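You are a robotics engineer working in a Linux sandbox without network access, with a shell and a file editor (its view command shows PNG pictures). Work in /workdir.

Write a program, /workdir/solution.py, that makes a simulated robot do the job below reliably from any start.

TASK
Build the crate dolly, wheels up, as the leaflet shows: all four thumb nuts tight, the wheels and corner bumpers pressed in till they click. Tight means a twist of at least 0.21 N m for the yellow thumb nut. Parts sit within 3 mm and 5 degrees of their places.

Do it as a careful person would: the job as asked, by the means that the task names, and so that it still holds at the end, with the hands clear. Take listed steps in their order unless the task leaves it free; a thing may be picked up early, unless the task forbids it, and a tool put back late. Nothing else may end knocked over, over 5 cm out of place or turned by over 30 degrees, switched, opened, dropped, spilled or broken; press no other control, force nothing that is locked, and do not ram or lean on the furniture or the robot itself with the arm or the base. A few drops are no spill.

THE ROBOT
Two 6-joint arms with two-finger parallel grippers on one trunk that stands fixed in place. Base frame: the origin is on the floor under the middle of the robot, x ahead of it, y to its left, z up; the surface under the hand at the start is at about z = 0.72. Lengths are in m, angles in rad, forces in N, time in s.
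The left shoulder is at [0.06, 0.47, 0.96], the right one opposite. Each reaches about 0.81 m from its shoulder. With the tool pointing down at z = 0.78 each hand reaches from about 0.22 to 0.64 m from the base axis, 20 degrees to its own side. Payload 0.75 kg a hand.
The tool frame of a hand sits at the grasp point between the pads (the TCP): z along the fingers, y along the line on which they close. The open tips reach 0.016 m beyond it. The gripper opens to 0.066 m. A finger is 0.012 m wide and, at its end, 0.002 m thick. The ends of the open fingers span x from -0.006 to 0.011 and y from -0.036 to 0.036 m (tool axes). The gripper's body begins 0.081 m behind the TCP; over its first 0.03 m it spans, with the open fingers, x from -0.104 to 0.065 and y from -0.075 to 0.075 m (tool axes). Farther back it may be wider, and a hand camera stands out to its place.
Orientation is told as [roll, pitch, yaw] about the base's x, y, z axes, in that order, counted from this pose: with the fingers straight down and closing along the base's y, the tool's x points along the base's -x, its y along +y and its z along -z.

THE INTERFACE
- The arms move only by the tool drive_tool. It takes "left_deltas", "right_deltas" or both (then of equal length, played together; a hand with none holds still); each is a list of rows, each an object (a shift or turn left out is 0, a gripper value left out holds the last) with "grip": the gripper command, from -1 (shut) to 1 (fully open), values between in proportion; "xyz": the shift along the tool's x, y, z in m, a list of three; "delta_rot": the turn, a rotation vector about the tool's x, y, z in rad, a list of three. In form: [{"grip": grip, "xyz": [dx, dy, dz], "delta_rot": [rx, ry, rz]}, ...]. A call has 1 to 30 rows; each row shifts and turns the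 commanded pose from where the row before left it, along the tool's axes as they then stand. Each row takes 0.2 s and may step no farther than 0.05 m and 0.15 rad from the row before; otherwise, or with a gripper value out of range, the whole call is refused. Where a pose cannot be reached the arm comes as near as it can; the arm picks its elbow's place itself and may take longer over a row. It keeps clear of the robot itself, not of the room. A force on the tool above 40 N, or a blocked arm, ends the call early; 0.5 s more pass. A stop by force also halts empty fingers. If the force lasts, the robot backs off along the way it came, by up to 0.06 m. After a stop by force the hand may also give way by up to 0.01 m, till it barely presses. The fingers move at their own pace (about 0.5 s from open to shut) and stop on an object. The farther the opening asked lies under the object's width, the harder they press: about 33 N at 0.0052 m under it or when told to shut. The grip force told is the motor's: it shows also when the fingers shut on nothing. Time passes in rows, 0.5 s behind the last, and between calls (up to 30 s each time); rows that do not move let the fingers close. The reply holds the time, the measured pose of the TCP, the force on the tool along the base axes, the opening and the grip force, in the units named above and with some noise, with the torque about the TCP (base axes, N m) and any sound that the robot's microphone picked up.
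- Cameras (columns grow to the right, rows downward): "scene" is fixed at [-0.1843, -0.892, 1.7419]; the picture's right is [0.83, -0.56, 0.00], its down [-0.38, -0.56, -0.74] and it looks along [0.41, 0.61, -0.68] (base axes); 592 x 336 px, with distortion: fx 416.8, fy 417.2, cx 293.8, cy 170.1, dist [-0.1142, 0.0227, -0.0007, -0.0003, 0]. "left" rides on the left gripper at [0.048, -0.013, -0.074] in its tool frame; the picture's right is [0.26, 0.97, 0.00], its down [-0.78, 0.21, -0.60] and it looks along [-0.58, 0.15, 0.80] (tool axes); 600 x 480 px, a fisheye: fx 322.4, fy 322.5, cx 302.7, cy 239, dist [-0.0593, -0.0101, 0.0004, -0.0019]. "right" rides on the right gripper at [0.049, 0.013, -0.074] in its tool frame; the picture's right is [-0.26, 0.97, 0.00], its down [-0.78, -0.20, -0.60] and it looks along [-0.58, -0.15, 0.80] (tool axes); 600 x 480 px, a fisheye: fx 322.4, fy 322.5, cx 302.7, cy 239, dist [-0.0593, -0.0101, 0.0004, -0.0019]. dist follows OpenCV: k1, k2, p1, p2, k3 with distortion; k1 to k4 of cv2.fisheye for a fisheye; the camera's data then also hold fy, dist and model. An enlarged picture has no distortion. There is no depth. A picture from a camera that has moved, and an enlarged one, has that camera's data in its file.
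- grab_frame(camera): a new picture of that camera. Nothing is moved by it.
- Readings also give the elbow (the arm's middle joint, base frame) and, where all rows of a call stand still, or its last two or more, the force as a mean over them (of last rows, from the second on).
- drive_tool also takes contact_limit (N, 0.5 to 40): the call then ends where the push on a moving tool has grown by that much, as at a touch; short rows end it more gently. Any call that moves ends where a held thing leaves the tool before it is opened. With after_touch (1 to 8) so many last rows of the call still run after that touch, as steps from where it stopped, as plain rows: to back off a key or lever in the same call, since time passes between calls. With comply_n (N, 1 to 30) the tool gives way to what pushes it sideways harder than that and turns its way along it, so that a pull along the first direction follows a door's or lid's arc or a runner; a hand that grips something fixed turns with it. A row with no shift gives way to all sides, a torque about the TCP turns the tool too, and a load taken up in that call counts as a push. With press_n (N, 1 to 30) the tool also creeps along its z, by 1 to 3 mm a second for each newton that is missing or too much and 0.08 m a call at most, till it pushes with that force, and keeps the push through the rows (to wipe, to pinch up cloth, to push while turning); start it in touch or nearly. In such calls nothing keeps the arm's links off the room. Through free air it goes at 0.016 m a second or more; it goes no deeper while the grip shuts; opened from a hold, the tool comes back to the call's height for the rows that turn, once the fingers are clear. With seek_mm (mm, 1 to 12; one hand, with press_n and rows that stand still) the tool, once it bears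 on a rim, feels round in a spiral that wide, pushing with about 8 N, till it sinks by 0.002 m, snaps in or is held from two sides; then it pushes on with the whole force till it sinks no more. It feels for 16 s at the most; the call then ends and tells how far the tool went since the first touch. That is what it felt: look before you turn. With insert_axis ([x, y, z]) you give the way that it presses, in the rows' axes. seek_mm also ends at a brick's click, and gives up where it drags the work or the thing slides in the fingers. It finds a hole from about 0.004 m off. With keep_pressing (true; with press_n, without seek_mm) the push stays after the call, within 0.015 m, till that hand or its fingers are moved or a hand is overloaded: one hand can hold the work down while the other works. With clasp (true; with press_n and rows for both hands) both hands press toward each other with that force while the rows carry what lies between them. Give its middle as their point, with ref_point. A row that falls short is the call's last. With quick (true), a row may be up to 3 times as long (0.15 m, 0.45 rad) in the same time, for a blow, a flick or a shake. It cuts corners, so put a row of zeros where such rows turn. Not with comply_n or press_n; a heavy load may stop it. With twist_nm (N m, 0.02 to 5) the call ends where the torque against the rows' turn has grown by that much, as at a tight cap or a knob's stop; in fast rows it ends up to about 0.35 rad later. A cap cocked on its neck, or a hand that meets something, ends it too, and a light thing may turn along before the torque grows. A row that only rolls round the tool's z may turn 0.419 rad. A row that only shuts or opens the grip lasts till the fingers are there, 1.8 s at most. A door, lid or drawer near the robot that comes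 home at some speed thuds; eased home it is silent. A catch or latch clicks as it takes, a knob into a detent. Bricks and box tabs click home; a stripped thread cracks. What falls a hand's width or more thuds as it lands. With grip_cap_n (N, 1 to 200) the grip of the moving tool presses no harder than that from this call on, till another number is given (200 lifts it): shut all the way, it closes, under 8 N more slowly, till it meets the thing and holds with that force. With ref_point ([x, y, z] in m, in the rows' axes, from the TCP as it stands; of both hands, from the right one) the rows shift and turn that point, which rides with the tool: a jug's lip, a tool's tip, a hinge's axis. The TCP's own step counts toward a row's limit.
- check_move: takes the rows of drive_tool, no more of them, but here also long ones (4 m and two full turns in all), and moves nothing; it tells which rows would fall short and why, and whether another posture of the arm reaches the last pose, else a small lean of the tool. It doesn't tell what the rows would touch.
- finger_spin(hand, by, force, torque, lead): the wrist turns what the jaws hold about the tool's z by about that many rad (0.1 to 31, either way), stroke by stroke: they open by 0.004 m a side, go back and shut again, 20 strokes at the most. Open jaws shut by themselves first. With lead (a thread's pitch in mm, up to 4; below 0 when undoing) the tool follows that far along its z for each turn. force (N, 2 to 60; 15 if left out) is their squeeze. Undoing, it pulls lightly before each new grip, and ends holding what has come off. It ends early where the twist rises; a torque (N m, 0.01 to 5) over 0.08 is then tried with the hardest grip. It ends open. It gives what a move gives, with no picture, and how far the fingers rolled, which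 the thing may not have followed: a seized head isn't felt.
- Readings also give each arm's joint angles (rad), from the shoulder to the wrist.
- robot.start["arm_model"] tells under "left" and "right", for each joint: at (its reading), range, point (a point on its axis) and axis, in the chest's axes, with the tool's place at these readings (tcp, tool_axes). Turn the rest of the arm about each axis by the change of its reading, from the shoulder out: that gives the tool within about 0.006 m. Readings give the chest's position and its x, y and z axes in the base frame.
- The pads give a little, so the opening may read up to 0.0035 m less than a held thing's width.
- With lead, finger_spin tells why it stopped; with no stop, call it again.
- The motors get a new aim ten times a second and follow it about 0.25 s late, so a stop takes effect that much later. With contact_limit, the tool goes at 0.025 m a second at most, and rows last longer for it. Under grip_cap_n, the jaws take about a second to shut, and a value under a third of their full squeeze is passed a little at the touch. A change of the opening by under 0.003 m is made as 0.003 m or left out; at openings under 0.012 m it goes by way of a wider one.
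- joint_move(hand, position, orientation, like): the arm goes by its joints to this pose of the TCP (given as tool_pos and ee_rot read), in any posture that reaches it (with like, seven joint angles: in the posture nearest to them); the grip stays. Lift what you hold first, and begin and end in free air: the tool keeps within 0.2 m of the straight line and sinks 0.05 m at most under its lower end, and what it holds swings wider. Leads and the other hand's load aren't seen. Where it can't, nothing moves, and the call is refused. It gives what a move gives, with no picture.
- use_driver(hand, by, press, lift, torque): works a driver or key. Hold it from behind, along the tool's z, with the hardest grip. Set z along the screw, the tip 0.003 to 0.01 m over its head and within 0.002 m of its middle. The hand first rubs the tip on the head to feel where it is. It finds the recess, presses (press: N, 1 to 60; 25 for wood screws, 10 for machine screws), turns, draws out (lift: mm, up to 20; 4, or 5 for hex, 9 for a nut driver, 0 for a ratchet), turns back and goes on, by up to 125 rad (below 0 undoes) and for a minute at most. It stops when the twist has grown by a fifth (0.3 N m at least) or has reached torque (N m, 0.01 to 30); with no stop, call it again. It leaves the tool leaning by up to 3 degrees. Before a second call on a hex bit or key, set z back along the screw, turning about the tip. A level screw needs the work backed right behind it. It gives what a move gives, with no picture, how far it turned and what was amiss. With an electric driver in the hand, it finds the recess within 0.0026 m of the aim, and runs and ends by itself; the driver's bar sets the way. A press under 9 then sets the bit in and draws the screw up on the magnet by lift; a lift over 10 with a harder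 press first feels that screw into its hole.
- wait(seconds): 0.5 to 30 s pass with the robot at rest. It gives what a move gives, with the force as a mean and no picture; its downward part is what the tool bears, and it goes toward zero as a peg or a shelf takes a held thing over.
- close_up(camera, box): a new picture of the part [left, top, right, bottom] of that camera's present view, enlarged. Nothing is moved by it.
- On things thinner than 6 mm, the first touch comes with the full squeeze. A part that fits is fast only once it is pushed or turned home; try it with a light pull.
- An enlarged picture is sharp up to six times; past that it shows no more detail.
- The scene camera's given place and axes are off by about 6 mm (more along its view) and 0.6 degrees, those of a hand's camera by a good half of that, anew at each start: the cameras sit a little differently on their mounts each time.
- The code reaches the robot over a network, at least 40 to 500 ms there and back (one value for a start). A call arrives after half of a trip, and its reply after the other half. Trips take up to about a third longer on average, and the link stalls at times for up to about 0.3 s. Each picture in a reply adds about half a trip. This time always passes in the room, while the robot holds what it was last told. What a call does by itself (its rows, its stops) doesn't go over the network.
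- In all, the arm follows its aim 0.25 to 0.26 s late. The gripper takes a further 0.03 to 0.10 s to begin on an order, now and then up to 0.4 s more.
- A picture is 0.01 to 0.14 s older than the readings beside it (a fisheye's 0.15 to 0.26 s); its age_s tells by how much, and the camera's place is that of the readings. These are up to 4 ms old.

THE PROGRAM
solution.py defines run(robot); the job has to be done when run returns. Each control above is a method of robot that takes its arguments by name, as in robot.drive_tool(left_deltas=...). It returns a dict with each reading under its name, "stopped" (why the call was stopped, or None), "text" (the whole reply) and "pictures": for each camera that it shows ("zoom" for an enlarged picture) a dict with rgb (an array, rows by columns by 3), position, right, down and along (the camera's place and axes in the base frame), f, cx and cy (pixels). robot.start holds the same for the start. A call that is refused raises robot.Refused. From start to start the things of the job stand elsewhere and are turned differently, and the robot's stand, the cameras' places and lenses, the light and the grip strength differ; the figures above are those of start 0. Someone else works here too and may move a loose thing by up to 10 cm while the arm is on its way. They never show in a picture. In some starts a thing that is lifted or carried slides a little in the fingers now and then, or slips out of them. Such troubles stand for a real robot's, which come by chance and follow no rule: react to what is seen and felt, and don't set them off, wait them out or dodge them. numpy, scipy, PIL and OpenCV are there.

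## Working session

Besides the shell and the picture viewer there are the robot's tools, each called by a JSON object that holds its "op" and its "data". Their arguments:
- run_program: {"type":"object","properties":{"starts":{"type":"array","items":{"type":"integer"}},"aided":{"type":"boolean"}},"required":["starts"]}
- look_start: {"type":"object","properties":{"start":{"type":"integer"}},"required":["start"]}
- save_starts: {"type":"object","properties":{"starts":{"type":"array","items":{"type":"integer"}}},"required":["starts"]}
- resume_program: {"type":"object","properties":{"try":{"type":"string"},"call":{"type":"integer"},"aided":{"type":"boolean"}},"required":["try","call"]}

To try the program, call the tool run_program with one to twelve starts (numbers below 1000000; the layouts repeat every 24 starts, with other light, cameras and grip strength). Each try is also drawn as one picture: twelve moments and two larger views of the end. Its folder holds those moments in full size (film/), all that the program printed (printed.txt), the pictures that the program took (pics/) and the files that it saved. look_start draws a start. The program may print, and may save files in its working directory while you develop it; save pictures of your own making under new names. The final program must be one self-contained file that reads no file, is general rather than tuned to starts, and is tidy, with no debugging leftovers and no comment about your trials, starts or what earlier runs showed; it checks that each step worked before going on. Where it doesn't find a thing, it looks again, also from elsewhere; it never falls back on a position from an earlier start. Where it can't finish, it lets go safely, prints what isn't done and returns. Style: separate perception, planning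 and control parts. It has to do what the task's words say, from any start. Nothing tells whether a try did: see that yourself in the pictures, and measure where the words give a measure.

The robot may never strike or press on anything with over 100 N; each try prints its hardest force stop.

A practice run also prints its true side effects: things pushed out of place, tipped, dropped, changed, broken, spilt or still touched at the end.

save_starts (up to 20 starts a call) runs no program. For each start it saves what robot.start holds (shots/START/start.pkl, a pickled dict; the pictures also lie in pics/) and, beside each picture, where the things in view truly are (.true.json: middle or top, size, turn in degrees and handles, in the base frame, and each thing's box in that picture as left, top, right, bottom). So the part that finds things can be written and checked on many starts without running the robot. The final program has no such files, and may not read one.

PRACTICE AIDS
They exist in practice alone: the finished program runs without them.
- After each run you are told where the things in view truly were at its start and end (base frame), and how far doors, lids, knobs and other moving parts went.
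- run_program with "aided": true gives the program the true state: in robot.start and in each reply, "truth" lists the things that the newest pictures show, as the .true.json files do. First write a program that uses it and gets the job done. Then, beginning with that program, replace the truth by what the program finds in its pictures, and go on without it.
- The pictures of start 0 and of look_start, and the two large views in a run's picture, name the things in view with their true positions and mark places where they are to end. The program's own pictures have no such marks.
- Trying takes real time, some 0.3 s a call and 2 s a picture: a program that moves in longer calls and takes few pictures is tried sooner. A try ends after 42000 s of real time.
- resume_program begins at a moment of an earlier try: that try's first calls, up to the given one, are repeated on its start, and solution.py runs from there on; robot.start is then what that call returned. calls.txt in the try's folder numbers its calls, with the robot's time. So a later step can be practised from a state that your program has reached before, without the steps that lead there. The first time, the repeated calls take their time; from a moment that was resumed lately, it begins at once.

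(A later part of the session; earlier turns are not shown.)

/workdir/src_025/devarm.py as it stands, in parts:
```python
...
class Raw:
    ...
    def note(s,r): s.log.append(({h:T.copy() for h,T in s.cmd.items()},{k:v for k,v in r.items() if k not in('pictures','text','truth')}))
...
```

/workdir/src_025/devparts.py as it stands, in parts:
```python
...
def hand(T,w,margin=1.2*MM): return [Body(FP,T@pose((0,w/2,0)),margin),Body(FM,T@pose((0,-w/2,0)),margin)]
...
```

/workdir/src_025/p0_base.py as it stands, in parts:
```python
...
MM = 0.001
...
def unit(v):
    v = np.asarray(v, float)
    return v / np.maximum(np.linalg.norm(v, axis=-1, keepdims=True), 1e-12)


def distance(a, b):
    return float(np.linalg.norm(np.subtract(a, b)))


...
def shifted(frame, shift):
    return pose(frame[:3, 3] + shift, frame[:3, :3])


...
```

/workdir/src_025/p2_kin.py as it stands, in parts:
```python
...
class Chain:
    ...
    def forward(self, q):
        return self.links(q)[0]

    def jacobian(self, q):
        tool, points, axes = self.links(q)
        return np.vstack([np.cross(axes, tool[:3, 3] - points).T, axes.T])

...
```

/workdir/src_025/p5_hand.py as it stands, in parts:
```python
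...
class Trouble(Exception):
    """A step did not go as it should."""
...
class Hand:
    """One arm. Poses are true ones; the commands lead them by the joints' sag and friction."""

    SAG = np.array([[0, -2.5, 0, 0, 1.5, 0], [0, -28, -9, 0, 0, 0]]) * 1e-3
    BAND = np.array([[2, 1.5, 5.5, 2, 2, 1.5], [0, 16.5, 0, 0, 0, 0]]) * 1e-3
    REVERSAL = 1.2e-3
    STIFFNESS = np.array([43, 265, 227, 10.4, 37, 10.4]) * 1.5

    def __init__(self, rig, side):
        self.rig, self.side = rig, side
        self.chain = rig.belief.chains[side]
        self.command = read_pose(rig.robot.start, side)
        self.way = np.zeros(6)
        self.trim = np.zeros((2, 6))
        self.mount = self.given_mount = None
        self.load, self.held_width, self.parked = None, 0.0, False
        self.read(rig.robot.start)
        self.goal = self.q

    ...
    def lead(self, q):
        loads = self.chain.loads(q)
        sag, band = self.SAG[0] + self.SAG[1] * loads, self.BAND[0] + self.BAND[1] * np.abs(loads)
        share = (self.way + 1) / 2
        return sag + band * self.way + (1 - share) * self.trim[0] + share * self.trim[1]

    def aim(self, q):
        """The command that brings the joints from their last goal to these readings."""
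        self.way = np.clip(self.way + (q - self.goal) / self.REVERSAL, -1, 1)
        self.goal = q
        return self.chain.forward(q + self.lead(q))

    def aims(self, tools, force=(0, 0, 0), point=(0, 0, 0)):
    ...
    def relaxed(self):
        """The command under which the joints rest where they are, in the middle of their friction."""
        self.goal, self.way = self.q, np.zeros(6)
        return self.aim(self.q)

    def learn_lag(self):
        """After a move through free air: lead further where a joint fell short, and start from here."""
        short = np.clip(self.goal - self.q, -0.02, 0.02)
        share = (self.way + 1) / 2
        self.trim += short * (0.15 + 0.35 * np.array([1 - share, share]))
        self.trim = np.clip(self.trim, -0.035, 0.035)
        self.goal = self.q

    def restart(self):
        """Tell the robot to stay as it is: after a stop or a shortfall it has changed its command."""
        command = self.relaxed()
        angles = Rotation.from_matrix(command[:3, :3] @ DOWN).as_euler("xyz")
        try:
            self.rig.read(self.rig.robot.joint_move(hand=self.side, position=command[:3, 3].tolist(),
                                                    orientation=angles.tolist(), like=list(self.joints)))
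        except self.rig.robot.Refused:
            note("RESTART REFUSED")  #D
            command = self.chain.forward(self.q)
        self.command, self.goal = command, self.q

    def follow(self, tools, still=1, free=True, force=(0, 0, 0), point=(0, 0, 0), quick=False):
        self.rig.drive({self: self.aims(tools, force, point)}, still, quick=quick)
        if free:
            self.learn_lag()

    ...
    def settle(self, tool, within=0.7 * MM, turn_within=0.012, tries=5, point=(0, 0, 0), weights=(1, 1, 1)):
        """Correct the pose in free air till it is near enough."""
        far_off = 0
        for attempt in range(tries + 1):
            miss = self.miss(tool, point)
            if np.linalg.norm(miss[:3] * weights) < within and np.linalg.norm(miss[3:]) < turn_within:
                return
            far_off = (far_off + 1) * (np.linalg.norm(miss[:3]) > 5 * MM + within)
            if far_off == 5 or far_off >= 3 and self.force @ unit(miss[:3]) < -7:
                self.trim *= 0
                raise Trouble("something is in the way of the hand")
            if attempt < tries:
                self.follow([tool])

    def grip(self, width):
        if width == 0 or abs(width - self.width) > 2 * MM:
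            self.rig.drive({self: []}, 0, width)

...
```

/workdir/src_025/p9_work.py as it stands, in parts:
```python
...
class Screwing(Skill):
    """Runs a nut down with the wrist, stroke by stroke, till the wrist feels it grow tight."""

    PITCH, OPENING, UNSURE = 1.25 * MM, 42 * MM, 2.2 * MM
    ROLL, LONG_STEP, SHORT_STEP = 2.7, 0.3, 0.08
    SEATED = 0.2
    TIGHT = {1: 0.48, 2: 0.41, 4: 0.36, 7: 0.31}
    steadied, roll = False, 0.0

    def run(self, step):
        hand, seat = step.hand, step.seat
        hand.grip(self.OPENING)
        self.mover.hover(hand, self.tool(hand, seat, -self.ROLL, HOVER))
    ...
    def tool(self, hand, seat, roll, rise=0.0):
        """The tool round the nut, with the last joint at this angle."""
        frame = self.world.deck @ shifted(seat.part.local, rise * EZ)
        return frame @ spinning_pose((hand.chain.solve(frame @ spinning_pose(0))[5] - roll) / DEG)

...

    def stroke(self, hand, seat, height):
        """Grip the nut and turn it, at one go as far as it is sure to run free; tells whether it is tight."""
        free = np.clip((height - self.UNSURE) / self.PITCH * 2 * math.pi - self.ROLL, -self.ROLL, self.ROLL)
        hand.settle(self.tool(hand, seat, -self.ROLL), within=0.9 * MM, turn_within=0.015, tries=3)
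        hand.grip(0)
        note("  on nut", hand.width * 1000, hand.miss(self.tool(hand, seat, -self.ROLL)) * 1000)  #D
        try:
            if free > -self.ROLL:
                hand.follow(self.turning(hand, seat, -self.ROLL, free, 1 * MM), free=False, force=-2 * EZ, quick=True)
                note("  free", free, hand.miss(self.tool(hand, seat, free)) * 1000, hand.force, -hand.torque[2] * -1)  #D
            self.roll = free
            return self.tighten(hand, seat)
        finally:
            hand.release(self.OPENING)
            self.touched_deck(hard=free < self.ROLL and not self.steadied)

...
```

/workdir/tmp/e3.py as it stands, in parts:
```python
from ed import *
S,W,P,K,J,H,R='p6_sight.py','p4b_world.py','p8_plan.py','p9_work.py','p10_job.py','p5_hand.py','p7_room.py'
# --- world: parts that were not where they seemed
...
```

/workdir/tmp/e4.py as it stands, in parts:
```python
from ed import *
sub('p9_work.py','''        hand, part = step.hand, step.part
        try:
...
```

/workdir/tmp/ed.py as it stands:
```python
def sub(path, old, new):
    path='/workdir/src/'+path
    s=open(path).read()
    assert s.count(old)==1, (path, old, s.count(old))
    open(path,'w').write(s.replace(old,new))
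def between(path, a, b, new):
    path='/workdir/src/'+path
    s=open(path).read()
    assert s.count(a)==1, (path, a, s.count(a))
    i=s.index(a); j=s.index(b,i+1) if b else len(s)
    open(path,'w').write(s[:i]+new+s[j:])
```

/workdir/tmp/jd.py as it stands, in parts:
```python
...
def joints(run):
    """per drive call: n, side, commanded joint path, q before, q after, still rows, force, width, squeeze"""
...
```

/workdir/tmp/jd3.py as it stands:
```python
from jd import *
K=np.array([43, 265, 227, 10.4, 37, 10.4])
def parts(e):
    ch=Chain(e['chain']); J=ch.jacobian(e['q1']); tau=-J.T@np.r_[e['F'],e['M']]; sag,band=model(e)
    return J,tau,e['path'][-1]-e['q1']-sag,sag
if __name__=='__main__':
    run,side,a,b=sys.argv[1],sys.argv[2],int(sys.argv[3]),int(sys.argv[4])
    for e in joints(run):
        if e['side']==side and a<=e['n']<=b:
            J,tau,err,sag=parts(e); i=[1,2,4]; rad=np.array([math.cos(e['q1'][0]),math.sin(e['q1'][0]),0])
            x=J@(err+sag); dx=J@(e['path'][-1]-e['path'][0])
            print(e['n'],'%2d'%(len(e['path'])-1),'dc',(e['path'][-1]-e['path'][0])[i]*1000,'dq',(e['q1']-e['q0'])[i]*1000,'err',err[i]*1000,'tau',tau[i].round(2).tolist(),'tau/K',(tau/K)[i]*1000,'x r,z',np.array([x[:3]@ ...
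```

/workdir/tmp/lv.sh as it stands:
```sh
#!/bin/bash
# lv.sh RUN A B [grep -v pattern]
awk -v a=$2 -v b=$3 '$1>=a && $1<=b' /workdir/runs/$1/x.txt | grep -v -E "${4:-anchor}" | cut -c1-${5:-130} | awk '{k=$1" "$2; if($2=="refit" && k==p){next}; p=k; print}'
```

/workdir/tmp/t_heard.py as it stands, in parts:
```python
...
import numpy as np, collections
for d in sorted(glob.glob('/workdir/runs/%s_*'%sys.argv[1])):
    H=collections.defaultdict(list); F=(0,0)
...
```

```bash
cd /workdir/tmp; cat > e2.py <<'EOF'
from ed import *
sub('p5_hand.py','''    REVERSAL = 1.2e-3
''','''    MOST_TRIM = np.array([[35, 35, 35, 35, 35, 35], [3, 9, 4, 3, 3, 3]]) * 1e-3
    REVERSAL = 1.2e-3
    STRETCHING = unit(np.array([0.0, 1, -2, 0, 1, 0]))
''')
sub('p5_hand.py','''        self.trim = np.zeros((2, 6))
''','''        self.trim, self.drift = np.zeros((2, 6)), np.zeros(3)
''')
sub('p5_hand.py','''        share = (self.way + 1) / 2
        return sag + band * self.way + (1 - share) * self.trim[0] + share * self.trim[1]
''','''        return sag + self.trim[0] + np.maximum(band + self.trim[1], 0) * self.way
''')
sub('p5_hand.py','''        return self.chain.forward(q + self.lead(q))
''','''        return shifted(self.chain.forward(q + self.lead(q)), self.drift)
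''')
between('p5_hand.py','    def learn_lag(self):','    def restart(self):','''    def learn_lag(self):
        """After a move through free air: lead further where the tool or a joint fell short, and start from here.

        A lack of stretch counts less for the joints, as a small one takes large turns.
        """
        short = self.goal - self.q
        self.drift += 0.1 * np.clip(self.chain.jacobian(self.q)[:3] @ short, -6 * MM, 6 * MM)
        short = np.clip(short - 0.5 * self.STRETCHING * (self.STRETCHING @ short), -0.02, 0.02)
        self.trim = np.clip(self.trim + [0.3 * short, 0.15 * short * self.way], -self.MOST_TRIM, self.MOST_TRIM)
        self.goal = self.q

''')
sub('p5_hand.py','''        command = self.relaxed()
        angles''','''        self.drift *= 0
        command = self.relaxed()
        angles''')
between('p5_hand.py','        """Correct the pose in free air till','    def grip(self, width):','''        """Correct the pose in free air till it is near enough; after a jump past it there are a few more tries."""
        far_off, miss = 0, self.miss(tool, point)
        for left in range(tries, -4, -1):
            before, miss = miss, self.miss(tool, point)
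            excess = np.linalg.norm(miss[:3] * weights) - within
            if excess < 0 and np.linalg.norm(miss[3:]) < turn_within:
                return
            far_off = (far_off + 1) * (np.linalg.norm(miss[:3]) > 5 * MM + within and miss[:3] @ before[:3] > 0)
            if far_off == 5 or far_off >= 3 and self.force @ unit(miss[:3]) < -7:
                self.trim *= 0
                self.restart()
                raise Trouble("something is in the way of the hand")
            jumped = excess > 1.2 * MM and distance(before[:3], miss[:3]) > 2 * MM
            if left <= -3 * jumped:
                return
            self.follow([tool])

''')
EOF
python3 e2.py; cat t_tw.py; python3 t_tw.py 026 | cut -c1-230; grep -h "on nut" ../runs/02[3-6]_*/x.txt | tr -d '[]' | awk '{print int($7+100.5)-100}' | sort -n | uniq -c | tr '\n' ';'
```

```text
import sys,glob,re,pickle
from t_stuck import *
for d in sorted(glob.glob(f'/workdir/runs/{sys.argv[1]}_start*')):
    L=[l.split() for l in open(d+'/x.txt')]
    cur=None
    def flush(n):
        if not cur: return
        def yaw(c):
            try: job=pickle.load(open(d+'/s%04d.pkl'%c,'rb'))
            except Exception: return np.zeros(3)
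            loc=inverse(job.world.mat)@job.world.deck; return np.r_[loc[:2,3]*1000,turn_vector(loc)[2]/DEG]
        a,b=yaw(cur['n']),yaw(n)
        tw=cur['tw']; free=np.median([t for t in tw if t<.12]) if any(t<.12 for t in tw) else 0
        print(d[-2:],cur['name'],'calls',n-cur['n'],'st',a[:2].round(),'yaw %.0f->%.0f'%(a[2],b[2]),'free %.2f'%free,' '.join('%.2f'%t for t in tw if t>.15), cur.get('tr',''))
    for l in L:
        if len(l)>1 and l[1]=='CHECKPOINT': flush(int(l[0])); cur=None
        if len(l)>4 and l[1]=='STEP' and l[2]=='fasten' and l[4]=='nut': cur=dict(n=int(l[0]),name=' '.join([l[3][0],l[5],l[6]]),tw=[])
        if cur and len(l)>6 and l[1]=='turn': cur['tw'].append(float(l[6]))
        if cur and l[1]=='TROUBLE': cur['tr']=' '.join(l[1:12])
08 r far right calls 107 st [-94. -24.] yaw -1->0 free 0.04 0.20 0.18 0.30 0.40 0.50 
08 l far left calls 103 st [-87. -21.] yaw 0->-2 free 0.04 0.21 0.23 0.29 0.30 0.40 0.51 
08 r near right calls 103 st [-83. -24.] yaw -2->-1 free 0.02 0.18 0.17 0.30 0.17 0.24 0.20 0.34 0.42 0.47 
08 l near left calls 112 st [-76. -22.] yaw -1->-3 free 0.04 0.27 0.34 0.42 0.53 
09 r far right calls 105 st [-95.  23.] yaw 0->2 free 0.02 0.26 0.33 0.39 0.52 
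09 r near right calls 101 st [-94.  23.] yaw 1->1 free 0.01 0.19 0.29 0.32 0.40 0.48 0.53 
09 r far left calls 104 st [-88.  18.] yaw -0->1 free 0.04 0.22 0.23 0.35 0.38 0.50 
09 l near left calls 123 st [-83.  34.] yaw 1->0 free 0.03 0.18 0.41 0.47 0.45 
10 l far left calls 109 st [-91.  25.] yaw 1->1 free 0.03 0.34 0.42 0.27 0.40 0.49 
10 r near right calls 121 st [-91.  25.] yaw 1->2 free 0.03 0.31 0.25 0.16 0.27 0.32 0.35 0.42 0.44 
10 l near left calls 101 st [-85.  28.] yaw 2->0 free 0.02 0.23 0.33 0.38 0.44 0.58 
10 r far right calls 122 st [-136.  -32.] yaw -1->1 free 0.05 0.35 0.40 0.45 0.54 
11 r far right calls 102 st [-91. -23.] yaw -1->-1 free 0.05 0.19 0.39 0.30 0.44 0.49 
11 l far left calls 115 st [-89. -26.] yaw -1->-2 free 0.05 0.21 0.24 0.35 0.43 0.48 
11 r near right calls 102 st [-88. -26.] yaw -2->-2 free 0.08 0.33 0.43 0.48 
11 l near left calls 103 st [-86. -27.] yaw -2->-3 free 0.06 0.26 0.21 0.39 0.38 0.49 
13 l far left calls 113 st [-47.  21.] yaw 0->-2 free 0.04 0.18 0.36 0.35 0.41 0.47 
13 r far right calls 98 st [-42.  18.] yaw -3->-2 free 0.06 0.41 0.39 0.31 0.41 0.48 
13 l near left calls 124 st [-39.  18.] yaw -1->-1 free 0.04 0.20 0.23 0.27 0.35 0.29 0.32 0.20 0.37 0.45 0.45 
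13 r near right calls 116 st [-38.  19.] yaw -1->-1 free 0.05 0.21 0.34 0.39 0.43 0.50 
14 l far left calls 98 st [-94.  13.] yaw 1->1 free 0.04 0.31 0.40 0.45 0.21 0.41 0.53 
14 r near right calls 111 st [-94.  14.] yaw 1->1 free 0.06 0.29 0.38 0.45 0.44 
14 l near left calls 103 st [-90.  13.] yaw 0->-1 free 0.03 0.30 0.24 0.26 0.32 0.37 0.54 
14 r far right calls 117 st [-136.  -55.] yaw 1->1 free 0.07 0.18 0.35 0.33 0.38 0.45 0.51 
15 r far right calls 114 st [-93.   1.] yaw -0->-1 free 0.06 0.24 0.27 0.37 0.35 0.43 0.50 
15 r near right calls 106 st [-94.  -0.] yaw -1->-1 free 0.08 0.20 0.30 0.31 0.38 0.48 0.47 
15 l near left calls 101 st [-91.  -1.] yaw -1->-2 free 0.03 0.69 
15 r far left calls 100 st [-136.  -55.] yaw -0->-2 free 0.05 0.22 0.28 0.34 0.37 0.50 
16 r near right calls 104 st [40.  0.] yaw 0->0 free 0.04 0.16 0.33 0.42 0.47 
16 l near left calls 105 st [40. -0.] yaw -0->0 free 0.08 0.21 0.28 0.37 0.38 0.52 
16 l far left calls 105 st [-50.  -9.] yaw -0->0 free 0.03 0.27 0.36 0.40 0.27 0.46 0.52 
16 r far right calls 98 st [-47.  -8.] yaw -0->-1 free 0.06 0.21 0.26 0.31 0.27 0.23 0.38 0.49 
17 r far right calls 101 st [-94.  12.] yaw -0->1 free 0.05 0.23 0.26 0.26 0.39 0.36 0.35 0.49 
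17 l far left calls 103 st [-89.  16.] yaw 2->1 free 0.04 0.33 0.16 0.32 0.40 0.50 
17 r near right calls 107 st [-89.  16.] yaw 1->3 free 0.07 0.43 0.54 
17 l near left calls 122 st [-85.  16.] yaw 3->3 free 0.03 0.24 0.25 0.35 0.29 0.18 0.21 0.36 0.49 
18 r far right calls 92 st [-91.  57.] yaw 1->3 free 0.01 0.20 0.24 0.37 0.38 0.37 0.47 
18 l near left calls 112 st [-85.  61.] yaw 4->3 free 0.02 0.19 0.36 0.32 0.35 0.57 
18 r near right calls 118 st [-86.  59.] yaw 4->4 free 0.05 0.36 0.45 0.47 
18 l far left calls 25 st [-94.  57.] yaw 1->1 free 0.00  TROUBLE something is in the way of the hand
18 l far left calls 37 st [-94.  57.] yaw 1->1 free 0.00  TROUBLE something is in the way of the hand
18 l far left calls 101 st [-94.  56.] yaw 1->8 free 0.03 0.27 0.29 0.34 0.44 0.47 
19 r far right calls 87 st [-92.  24.] yaw -0->1 free 0.03 0.25 0.40 0.35 0.35 0.41 0.48 
19 l far left calls 99 st [-87.  25.] yaw 1->1 free 0.04 0.18 0.34 0.19 0.40 0.40 0.46 0.50 
19 l near left calls 104 st [-85.  25.] yaw 1->0 free 0.04 0.19 0.24 0.17 0.51 
19 r near right calls 110 st [-84.  24.] yaw 1->4 free 0.07 0.16 0.42 0.46 
      1 -6;      2 -5;      4 -4;      9 -3;     41 -2;    208 -1;    654 0;    373 1;     80 2;     23 3;     10 4;      2 5;      2 8;
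```

```bash
cd /workdir/tmp; grep -n "NUT_" ../src/p1b_kit.py | head; grep -n "^GRIPS" -B32 -A12 ../src/p7_room.py | sed -n 1,70p; bash lv.sh 026_start110 1135 1180 "anchor|go " 150
```

```text
19:NUT_HEIGHT, BUMPER_HEIGHT = 16 * MM, 21 * MM
104:    shape.mark(4.4 * MM, pose((0, 0, NUT_HEIGHT)))
142-        "bumper": [grip_from_above(0, pitch, (0, 0, 12), lowest, 36, cost)
143-                   for lowest, cost in ((5, 0), (9, 1.5)) for pitch in pitches] + turning_grips(10.5, 36, 4),
144-        "wheel": [Grip(upright @ tool_pose(90, 0, (0, 0, reach * MM)), 20.2 * MM, cost)
145-                  for reach, cost in ((11, 0), (15, 1))]
146-                 + [Grip(tool_pose(0, pitch, depth=6 * MM), 2 * WHEEL_RADIUS, 0.5) for pitch in range(-85, 91, 5)],
147-    }
148-
149-
150-def spins(count):
151-    return np.array([pose(axes=about_z(2 * math.pi * k / count)) for k in range(count)])
152-
153-
154-def skews(middle):
155-    """Small turns of the hand about this point of a part, which the closing jaws then force on the part."""
156-    return [twisted(np.eye(4), np.array([0, 0, 0, 0, roll, yaw]) * DEG, middle)
157-            for roll in (-13, 0, 13) for yaw in (-18, 0, 18) if roll or yaw]
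158-
159-
160-def edge_skews():
161-    """Turns of the hand about the lower edge of a brace that leans on something, to come at it level."""
162-    turns = [twisted(np.eye(4), (0, 0, 0, 0, -side * roll * DEG, 0), millimetres((side * 19.9, 0, 4)))
163-             for side in (1, -1) for roll in (14, 28)]
164-    return [shifted(frame, rise * EZ) @ spin for frame in turns for rise in (1.5 * MM, 4 * MM) for spin in spins(2)]
165-
166-
167-def plain_grips(kind):
168-    """The tool's poses in the usual grips, all round the part."""
169-    turns = SYMMETRIES[kind][::2 if len(SYMMETRIES[kind]) > 2 else 1]
170-    return (turns[:, None] @ np.array([grip.tool for grip in GRIPS[kind] if grip.cost < 1])).reshape(-1, 4, 4)
171-
172-
173-CLUTTER = 45 * MM
174:GRIPS = make_grips()
175-SYMMETRIES = {"brace": spins(2), "fork": spins(1), "nut": spins(24), "bumper": spins(24),
176-              "wheel": np.concatenate([spins(24), spins(24) @ pose(axes=DOWN)])}
177-PICK_TURNS = dict(SYMMETRIES, fork=np.array([np.eye(4), *skews(millimetres((0, -3, 27)))]),
178-                  brace=np.array([*spins(2), *edge_skews()]))
179-PLAIN_GRIPS = {kind: plain_grips(kind) for kind in KINDS}
1136 CHECKPOINT t=1833 cpu=116
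1136 STEP carry left bumper [ 79.5 480.7  -6.9] grip 7 cost 1.2 to far left
1140   refit bumper 0.98 69 [-0.8  0.8 -0.4  0.2  0.1  0.6]
1142   refit bumper 0.97 76 [ 0.1 -0.4  0.   0.3  2.6 -0.6]
1145   at grip [-0.5  0.3 -0.8 -1.4  2.4 -0.2]
1146   gripped 31.80 25.10
1149   refit bumper 0.87 58 [-0.3 -0.4 -0.5  1.8  0.9  1. ]
1151   refit bumper 0.93 57 [0.  0.1 0.1 6.2 0.7 3.1]
1155   lined up [ 0.3 -0.3 -0.3 -0.5 -3.  -0.4]
1156   lower 7.30 lag 4.32 [ 6.3 -4.2 11.5]
1158   SEEK 11.57 [1.5 1.2] [-10.4   6.1   0.2]
1159   refit bumper 0.94 59 [-0.1 -0.   0.2 -0.9 10.2  1.7]
1159   down [ 8.  18.5 24.8] [-10.4   6.1   0.2]
1159   MISS 0 offset [0. 0. 0.] drift [-0. -0. -0.] landing [-6.2  5.2 18.5]
1161   refit bumper 0.88 60 [0.  0.1 0.2 0.9 4.4 1.9]
1164   lined up [-0.4 -0.4 -0.6  0.7 -3.5 -0.3]
1165   lower 7.30 lag 4.59 [ 6.7 -3.9  9.6]
1166 STOP ['stopped in row 3 (left hand): it sank and bears again, or is held from two sides; the commanded pose is now the measured one']
1167   SEEK -4.70 [ 3.1 -2.4] [11.4 -7.  -1. ]
1168   lower 2.15 lag 4.85 [-16.8  11.1   0.8]
1169 STOP ['stopped in row 3 (left hand): it sank and bears again, or is held from two sides; the commanded pose is now the measured one']
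1170   SEEK 0.48 [ 4.5 -3. ] [ 7.4 -5.2 -2.4]
1171   lower -3.00 lag 23.06 [-30.1  18.1   7.7]
1172 STOP ['stopped in row 2 (left hand): the force on the tool passed its limit at 40 N (the readings are from after the stop); the commanded pose is
1173   SEEK 33.05 [11.3 -5.6] [13.9 -7.8 -1.6]
1174   refit bumper 0.71 63 [ -0.2  -0.5   0.4 -26.2  32.1  -2.8]
1174 TROUBLE the bumper has slid too far in the hand 
1174 CHECKPOINT t=1918 cpu=120
1177   refit bumper 0.97 64 [ -0.1   0.3   0.2 -45.7  79.    0.5]
```

```bash
cd /workdir/tmp; cat > e3.py <<'EOF'
from ed import *
sub('p9_work.py','''    PITCH, OPENING, UNSURE = 1.25 * MM, 42 * MM, 2.2 * MM
''','''    PITCH, WIDTH, OPENING, UNSURE = 1.25 * MM, 28.5 * MM, 42 * MM, 2.2 * MM
''')
sub('p9_work.py','''        try:
            if free > -self.ROLL:
''','''        self.roll = -self.ROLL
        try:
            if not self.holds_nut(hand, seat):
                note("  BAD GRIP")  #D
                return False
            if free > -self.ROLL:
''')
sub('p9_work.py','''    def stroke(self, hand, seat, height):
''','''    def holds_nut(self, hand, seat):
        miss = hand.miss(self.tool(hand, seat, self.roll))
        return abs(hand.width - self.WIDTH) < 1.7 * MM and np.linalg.norm(miss[:3]) < 5 * MM

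    def stroke(self, hand, seat, height):
''')
EOF
python3 e3.py; python3 calls.py 026_start110 left 1155 1173 | cut -c1-190;  python3 jd3.py 026_start110 left 1155 1173 | sed 's/tau.*x r/x r/'
```

```text
1155 drive t1861.8 2  [ 0.8  0.6 -0.6] [-1.3  3.2  0.7]  | p [601.  180.5 780. ] F [-15.    8.7   1.9] Mz -0.02 w 31.8 q6 1.230  
1156 drive t1863.7 6  [-5.1 -3.8 12.9] [12.3 -6.2 -4.6]  | p [600.7 180.8 776.2] F [ 6.3 -4.2 11.5] Mz 0.01 w 31.8 q6 1.210  
1157 drive t1880.6 3  [0 0 0] [0 0 0] {'press_n': 8, 'seek_mm': 3} | p [599.8 181.4 776.4] F [16.6 -8.6  7.2] Mz 0.03 w 31.8 q6 1.141  
1158 joint t1881.6 0     | p [601.4 181.2 783.3] F [-10.4   6.1   0.2] Mz 0.00 w 31.8 q6 1.157  
1159 pic
1160 drive t1883.8 3  [4.1 7.4 3.4] [ 15.3 -18.8  27.8]  | p [609.8 175.2 785.4] F [-15.3  10.    1.8] Mz -0.04 w 31.7 q6 1.257  
1161 pic
1162 drive t1885.8 2  [-3.3 -3.5  8.5] [11.2 -3.4  5.9]  | p [608.4 176.6 776.9] F [-13.6   7.2   2.1] Mz -0.03 w 31.7 q6 1.258  
1163 drive t1886.9 2  [  7.5   6.8 -21.7] [-35.7  18.3 -14.9]  | p [608.5 176.3 778.3] F [ 7.5 -5.2 -5.9] Mz -0.05 w 31.7 q6 1.258  
1164 drive t1888.0 2  [ 0.2  0.8 -0.7] [-1.7  6.1  2.9]  | p [609.7 175.7 780.2] F [ 19.  -10.8  -3.9] Mz 0.04 w 31.7 q6 1.255  
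1165 drive t1889.9 6  [-11.1  -7.4  30.1] [ 31.  -19.4   5.8]  | p [610.6 175.1 776.2] F [ 6.7 -3.9  9.6] Mz 0.05 w 31.8 q6 1.234  
1166 drive t1906.3 3  [0 0 0] [0 0 0] {'press_n': 8, 'seek_mm': 3} | p [609.5 173.8 765.3] F [ 2.7 -2.4  2.9] Mz 0.05 w 34.4 q6 1.189 stopped in row 3 (left hand): it sank and bears again, o
1167 joint t1907.2 0     | p [609.7 173.5 766.5] F [11.4 -7.  -1. ] Mz 0.08 w 34.4 q6 1.192  
1168 drive t1908.3 2  [-1.4 -1.3  6.2] [ 12.5 -34.8  19.2]  | p [611.9 173.4 770.7] F [-16.8  11.1   0.8] Mz -0.04 w 34.4 q6 1.248  
1169 drive t1913.9 3  [0 0 0] [0 0 0] {'press_n': 8, 'seek_mm': 3} | p [613.  171.4 765.3] F [12.4 -8.5  2.8] Mz 0.08 w 34.4 q6 1.196 stopped in row 3 (left hand): it sank and bears again, o
1170 joint t1914.8 0     | p [612.6 171.5 766.2] F [ 7.4 -5.2 -2.4] Mz 0.08 w 34.4 q6 1.199  
1171 drive t1916.4 4  [-3.9 -2.6 11.5] [ 30.1 -31.2   4.4]  | p [619.3 168.8 783.3] F [-30.1  18.1   7.7] Mz -0.01 w 34.4 q6 1.255  
1172 drive t1917.3 3  [0 0 0] [0 0 0] {'press_n': 8, 'seek_mm': 3} | p [622.  167.5 792.5] F [-13.1   8.    0.7] Mz -0.01 w 34.4 q6 1.272 stopped in row 2 (left hand): the force on the tool 
1173 joint t1918.2 0     | p [622.5 166.9 793.2] F [13.9 -7.8 -1.6] Mz 0.02 w 34.4 q6 1.269  
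1155  2 dc [ 0.9 -3.9  0.2] dq [  2.8 -10.9   5.7] err [ 25.4 -26.4  10.6] x r,z [ 6.8 12. ] bend 0.48
1156  6 dc [ 10.3  25.2 -21.1] dq [ -3.   19.8 -21.2] err [ 38.7 -21.   10.7] x r,z [3.1 2.1] bend 0.50
1157  3 dc [0. 0. 0.] dq [-36.8  76.5 -64.5] err [ 75.3 -97.5  75.2] x r,z [4.9 1.8] bend 0.58
1160  3 dc [  98.9 -194.9  117.1] dq [  81.5 -172.3  100.4] err [ 31.7 -32.1  16.9] x r,z [ 5.3 10. ] bend 0.40
1162  2 dc [  2.6  24.8 -15.7] dq [ 19.3 -11.1   6.2] err [15.   3.8 -5. ] x r,z [3.9 9.3] bend 0.39
1163  2 dc [-40.2   6.9  -7.2] dq [-5.1  5.2 -3.4] err [-20.1   5.5  -8.8] x r,z [10.6 30.8] bend 0.39
1164  2 dc [-2.9  4.2 -5.6] dq [-1.2 -3.4 -1.4] err [-21.7  13.2 -12.9] x r,z [ 9.9 29.7] bend 0.39
1165  6 dc [ 46.3  11.9 -20.8] dq [  0.5  13.9 -23.1] err [ 24.1  11.2 -10.7] x r,z [1.7 1.7] bend 0.40
1166  3 dc [0. 0. 0.] dq [  3.4  33.1 -42.7] err [ 20.7 -22.   32. ] x r,z [ 2.1 12.5] bend 0.44
1168  2 dc [ 50.8 -86.1  61.5] dq [ 27.6 -72.9  55.4] err [ 25.  -20.6   5.5] x r,z [ 6.1 10.9] bend 0.36
1169  3 dc [0. 0. 0.] dq [ -9.7  40.7 -51.8] err [ 34.6 -61.3  57.3] x r,z [ 4.6 16.3] bend 0.40
1171  4 dc [  79.3 -124.4   85.9] dq [ 17.5 -91.9  60.9] err [ 64.9 -43.3  23.8] x r,z [ 0.4 -7.2] bend 0.32
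1172  3 dc [0. 0. 0.] dq [ -3.1 -23.3  14.6] err [ 68.  -19.9   9.2] x r,z [ -2.5 -16.4] bend 0.29
```

```bash
cd /workdir/tmp; cat > t_seek.py <<'EOF'
import sys,glob
from jd import *
kind=sys.argv[1]; n=0
for d in sorted(glob.glob('/workdir/runs/%s_*'%sys.argv[2])):
    run=d.split('/')[-1]; J={(e['n'],e['side']):e for e in joints(run)}; cur=None
    for l in open(d+'/x.txt'):
        w=l.replace('[',' ').replace(']',' ').split()
        if len(w)<2: continue
        if w[1]=='CHECKPOINT' and cur is not None:
            n+=1
            if any(x[0] in'SM' for x in cur[2:]): print(*cur)
            cur=None
        if w[1:3]==['STEP','carry'] and w[4]==kind and w[-1] in('left','right','near','far'): cur=[run[9:]+':'+w[0],w[3][0]+'>'+w[-2][0]+w[-1][0]]; side=w[3]
        if cur is None: continue
        if w[1]=='go': lean=w[w.index('lean')+1]
        if w[1]=='lined': e=J.get((int(w[0]),side)); cur.append('| b%.2f ln%s'%(e['q1'][2]-.1974,lean) if e else '|')
        if w[1]=='lower': cur.append('%.0f'%(float(w[2])+float(w[4])))
        if w[1]=='lower': rise=float(w[2])
        if w[1]=='SEEK': cur.append('S%.0f(%.0f,%.0f)'%(rise+float(w[2]),float(w[3]),float(w[4])))
        if w[1]=='MISS': cur.append('M(%s)'%','.join('%.0f'%float(x) for x in w[-3:]))
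        if w[1]=='TROUBLE': cur.append('T:'+' '.join(w[2:8]))
print(n)
EOF
python3 t_seek.py bumper '02[4-6]'; python3 t_seek.py wheel '02[4-6]'
```

```text
84:1149 r>fr | b0.94 ln2 14 S6(-1,-0) 6 S2(1,0) 1
84:1224 l>nl | b1.20 ln11 13 S13(2,-1) M(2,-0,13) | b1.25 ln11 11 3 1
84:1277 r>nr | b1.45 ln31 12 S3(0,1) 3 2
85:1103 l>fl | b0.76 ln12 11 S2(0,0) 4 3
85:1170 l>nl | b1.03 ln0 14 S14(1,-1) M(2,-0,13) | b1.03 ln0 8 2 1
85:1217 r>nr | b1.71 ln13 13 S15(2,-0) M(1,-0,15) T:something is in the way of
86:1145 l>fl | b0.57 ln12 11 S1(3,-2) 1 1
86:1257 l>nl | b1.39 ln24 11 S1(-0,-1) 1 0
86:1296 r>nr | b0.77 ln45 12 S5(-1,2) 5 5 S1(-8,14) M(-0,-3,4) T:something is in the way of
87:982 r>fr | b0.91 ln2 12 S3(3,1) 2 2 T:the deck is not where it
87:1054 l>fl | b0.93 ln10 12 S12(-2,-2) M(-2,-2,12) | b0.94 ln10 11 S12(1,0) M(1,-0,13) | b0.97 ln10 12 S14(3,-2) M(1,-2,13) | b0.98 ln10 12 S12(1,2) M(2,0,12) T:the far left bumper does not
89:1013 r>fr | b0.92 ln2 13 S2(0,-2) 2 2
92:1041 l>fl | b0.94 ln1 13 S13(3,-0) M(3,-0,14) | b0.98 ln1 14 S2(0,1) 2 2
92:1167 l>nl | b1.63 ln0 14 S14(1,-2) M(2,-2,14) | b1.64 ln0 8 4 2
92:1215 r>nr | b1.32 ln12 12 S13(-4,0) M(-2,-2,11) | b1.31 ln12 12 S12(-1,0) M(-2,0,12) | b1.31 ln12 12 S12(-3,-0) M(-2,-1,12) | b1.30 ln12 11 S5(4,1) 5 4 S1(-4,0)
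95:1068 l>fl | b0.73 ln2 13 S1(-2,1) 1 4 S2(1,-0)
95:1250 r>nr | b1.66 ln15 14 S14(2,0) M(2,-0,14) | b1.69 ln15 7 2 1
100:1024 r>fr | b0.81 ln2 | 12 S1(-1,-2) 1 1
102:1032 r>fr | b1.17 ln10 14 S14(-1,0) M(-2,2,14) | b1.19 ln10 12 S13(0,1) M(-1,4,12) | b1.19 ln10 11 10 S0(-0,-2) -0
102:1161 l>nl | b0.87 ln0 12 S1(0,0) 1 0
102:1196 r>nr | b1.46 ln12 11 S4(0,-0) 4 4 T:the near right bumper is not
102:1224 r>nr | b1.68 ln0 12 S5(2,2) 5 4 M(0,0,26) | b2.01 ln0 8 2 0
103:1107 l>fl | b0.61 ln9 12 S3(1,-0) 3 2
104:1144 l>fl | b0.70 ln24 15 S15(2,-1) M(3,-3,14) | b0.74 ln24 7 2 2
105:966 l>fl | b0.91 ln2 14 S2(-4,3) 2 2
105:1112 r>nr | b1.46 ln12 12 S3(-0,1) 9 S3(0,1) 5
106:1125 r>fr | b1.13 ln3 14 S15(0,0) M(1,3,13) | b1.14 ln3 9 3 0
106:1173 l>fl | b0.49 ln37 14 S3(4,-1) 6
106:1275 l>nl | b0.81 ln8 11 S1(0,0) 1 1
107:1115 r>nr | b1.70 ln0 12 S3(1,0) 3 2
107:1153 l>nl | b1.58 ln8 13 S12(2,-3) M(2,-3,12) | b1.58 ln8 10 5 1
96:979 l>fl | b0.97 ln2 13 S2(-2,1) 2 2
96:1018 r>fr | b0.92 ln2 13 S13(0,0) M(1,1,14) | b0.95 ln2 11 S2(-1,0) 2 1
97:1017 l>fl | b0.79 ln2 13 S13(2,-1) M(2,-2,13) | b0.78 ln2 12 S1(-4,2) 1 0
97:1070 r>fr | b1.05 ln2 12 S13(2,1) M(2,0,12) | b1.07 ln2 12 S1(-2,-1) 1 0
99:1131 r>fr | b0.99 ln2 10 9 S-0(1,-1) -0
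99:1241 r>nr | b1.50 ln8 11 S0(0,-1) 0 0
108:1145 r>fr | b0.90 ln2 12 S3(-2,-2) 5 1
108:1190 l>fl | b0.61 ln3 11 S1(1,-0) 1 1
108:1285 r>nr | b1.60 ln23 12 S2(0,-0) 2 2
109:958 r>fr | b1.38 ln2 13 S13(0,-0) M(-0,1,12) | b1.38 ln2 12 S12(-0,0) M(0,2,12) | b1.38 ln2 12 S0(1,-0) 0 0
109:1085 l>nl | b0.70 ln12 11 S6(2,-1) 7 S7(2,-2) T:the deck is not where it
109:1124 l>nl | b1.08 ln0 13 S2(-0,0) 2 1
110:1136 l>fl | b0.48 ln10 12 S19(2,1) M(-6,5,18) | b0.39 ln10 12 S3(3,-2) 7 S3(4,-3) 20 S30(11,-6) T:the bumper has slid too far
110:1185 r>fr | b0.41 ln15 14 S2(-3,-3) 4 3
110:1226 l>fl | b0.54 ln23 13 S9(1,-2) 9 S5(-1,1) 6 M(0,1,6) | b0.71 ln23 4 3 2
110:1340 r>nr | b1.28 ln45 14 S7(-0,2) 7 S7(-3,-0) T:the bumper has slid too far
110:1399 r>nr | b1.33 ln45 14 S13(1,1) M(2,-0,14) | b1.34 ln45 14 S14(0,2) M(1,1,14) | b1.34 ln45 14 S14(0,-0) M(0,1,13) | b1.31 ln45 13 S10(-0,-1) 2 2
111:1025 l>fl | b0.79 ln11 12 S12(2,-1) M(0,-2,12) | b0.81 ln11 12 S12(1,-0) M(-0,-1,12) | b0.80 ln11 11 S11(0,-1) M(-2,-2,12) | b0.80 ln11 11 S-0(-5,5) -0 -0
111:1127 r>nr | b1.34 ln0 11 S0(0,0) 0 0
111:1166 l>nl | b1.58 ln45 13 S13(2,-0) M(2,-0,14) | b1.59 ln45 14 S15(0,-1) M(0,-2,15) | b1.59 ln45 14 S14(2,-1) M(2,-1,14) | b1.60 ln45 6 2 2
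113:1052 r>fr | b0.95 ln2 13 S1(-1,0) 1 1
113:1162 r>nr | b1.47 ln12 12 S12(1,-1) M(2,-1,12) | b1.48 ln12 9 4 0
114:1219 r>fr | b0.81 ln30 13 S2(-4,-6) 2 4
115:1268 r>fr | b0.67 ln11 12 S3(1,-1) 3 1
115:1315 l>fl | b0.47 ln23 13 S2(0,-1) 2 1
115:1437 r>nr | b1.64 ln24 11 S1(0,-1) 1 0
116:986 r>fr | b0.97 ln2 11 S2(2,-0) 2 2
116:1054 l>nl | b1.63 ln0 13 S13(-1,1) M(-2,0,12) | b1.69 ln0 9 3 1
117:1312 r>nr | b1.73 ln24 14 S14(1,0) M(1,2,14) | b1.72 ln24 13 S14(-1,2) M(-0,2,14) | b1.73 ln24 14 S14(1,-1) M(1,-0,14) | b1.72 ln24 13 S13(0,0) M(0,1,14) T:the near right bumper does not
117:1374 r>nr | b1.50 ln0 13 S1(0,1) 1 1
118:1250 r>fr | b0.72 ln2 13 S1(1,-0) 1 2
118:1319 r>nr | b1.74 ln8 12 S2(-1,-1) 2 1
118:1353 l>nl | b1.22 ln8 12 S0(1,0) 0 0
119:1002 r>fr | b0.60 ln3 14 S13(0,-2) M(-0,-2,13) | b0.61 ln3 15 S15(0,0) M(-2,0,14) | b0.60 ln3 14 S14(2,1) M(2,2,14) | b0.56 ln3 14 S17(2,-0) M(2,2,16) T:the far right bumper does not
119:1115 r>fr | b0.71 ln10 13 S6(-0,-1) 2 1
143
87:941 r>nr | b1.73 ln54 29 20 14 12 S1(-0,0) 1
89:856 r>fr | b1.46 ln28 28 21 13 8 S1(2,-1) 1
91:964 l>fl | b1.00 ln45 30 24 17 S2(1,-0) 2 1
92:911 l>fl | b1.59 ln43 30 24 14 11 S2(1,-1) 3
94:1029 l>nl | b1.64 ln54 29 21 13 9 S0(-1,-1) 1
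95:982 r>nr | b1.73 ln49 31 23 14 8 6 S1(-1,-0)
103:1018 r>nr | b1.82 ln49 29 20 13 8 S1(0,-0) 3
104:1006 l>nl | b1.31 ln47 28 20 12 7 7 S1(1,-3)
97:855 r>fr | b1.04 ln2 30 23 15 14 S1(-0,0) 1
97:973 l>nl | b1.68 ln54 31 23 15 10 S3(-1,-0) 2
98:950 l>fl | b0.83 ln2 29 22 15 9 S1(0,0) 1
98:1039 l>nl | b1.65 ln50 28 21 13 9 S1(-0,-1) 1
99:884 r>fr | b0.95 ln1 28 21 12 7 6 S-1(-0,-2)
99:1043 r>nr | b1.46 ln2 28 21 14 8 S-0(0,1) -0
109:847 r>nr | b1.85 ln3 29 21 13 8 7 S-1(-1,0)
113:902 r>fr | b1.47 ln28 29 21 13 11 S0(-1,1) 0
114:1021 l>fl | b1.62 ln45 31 23 17 S2(-2,-0) 2 1
116:900 r>nr | b1.83 ln54 28 20 13 10 S2(0,0) 1
117:991 r>fr | b0.86 ln2 28 20 15 14 S2(-0,-0) 2
118:1032 r>fr | b0.82 ln3 29 21 13 10 S3(-0,-1) 1
118:1114 l>nl | b1.55 ln54 29 21 14 10 S1(-2,-1) -0
134
```

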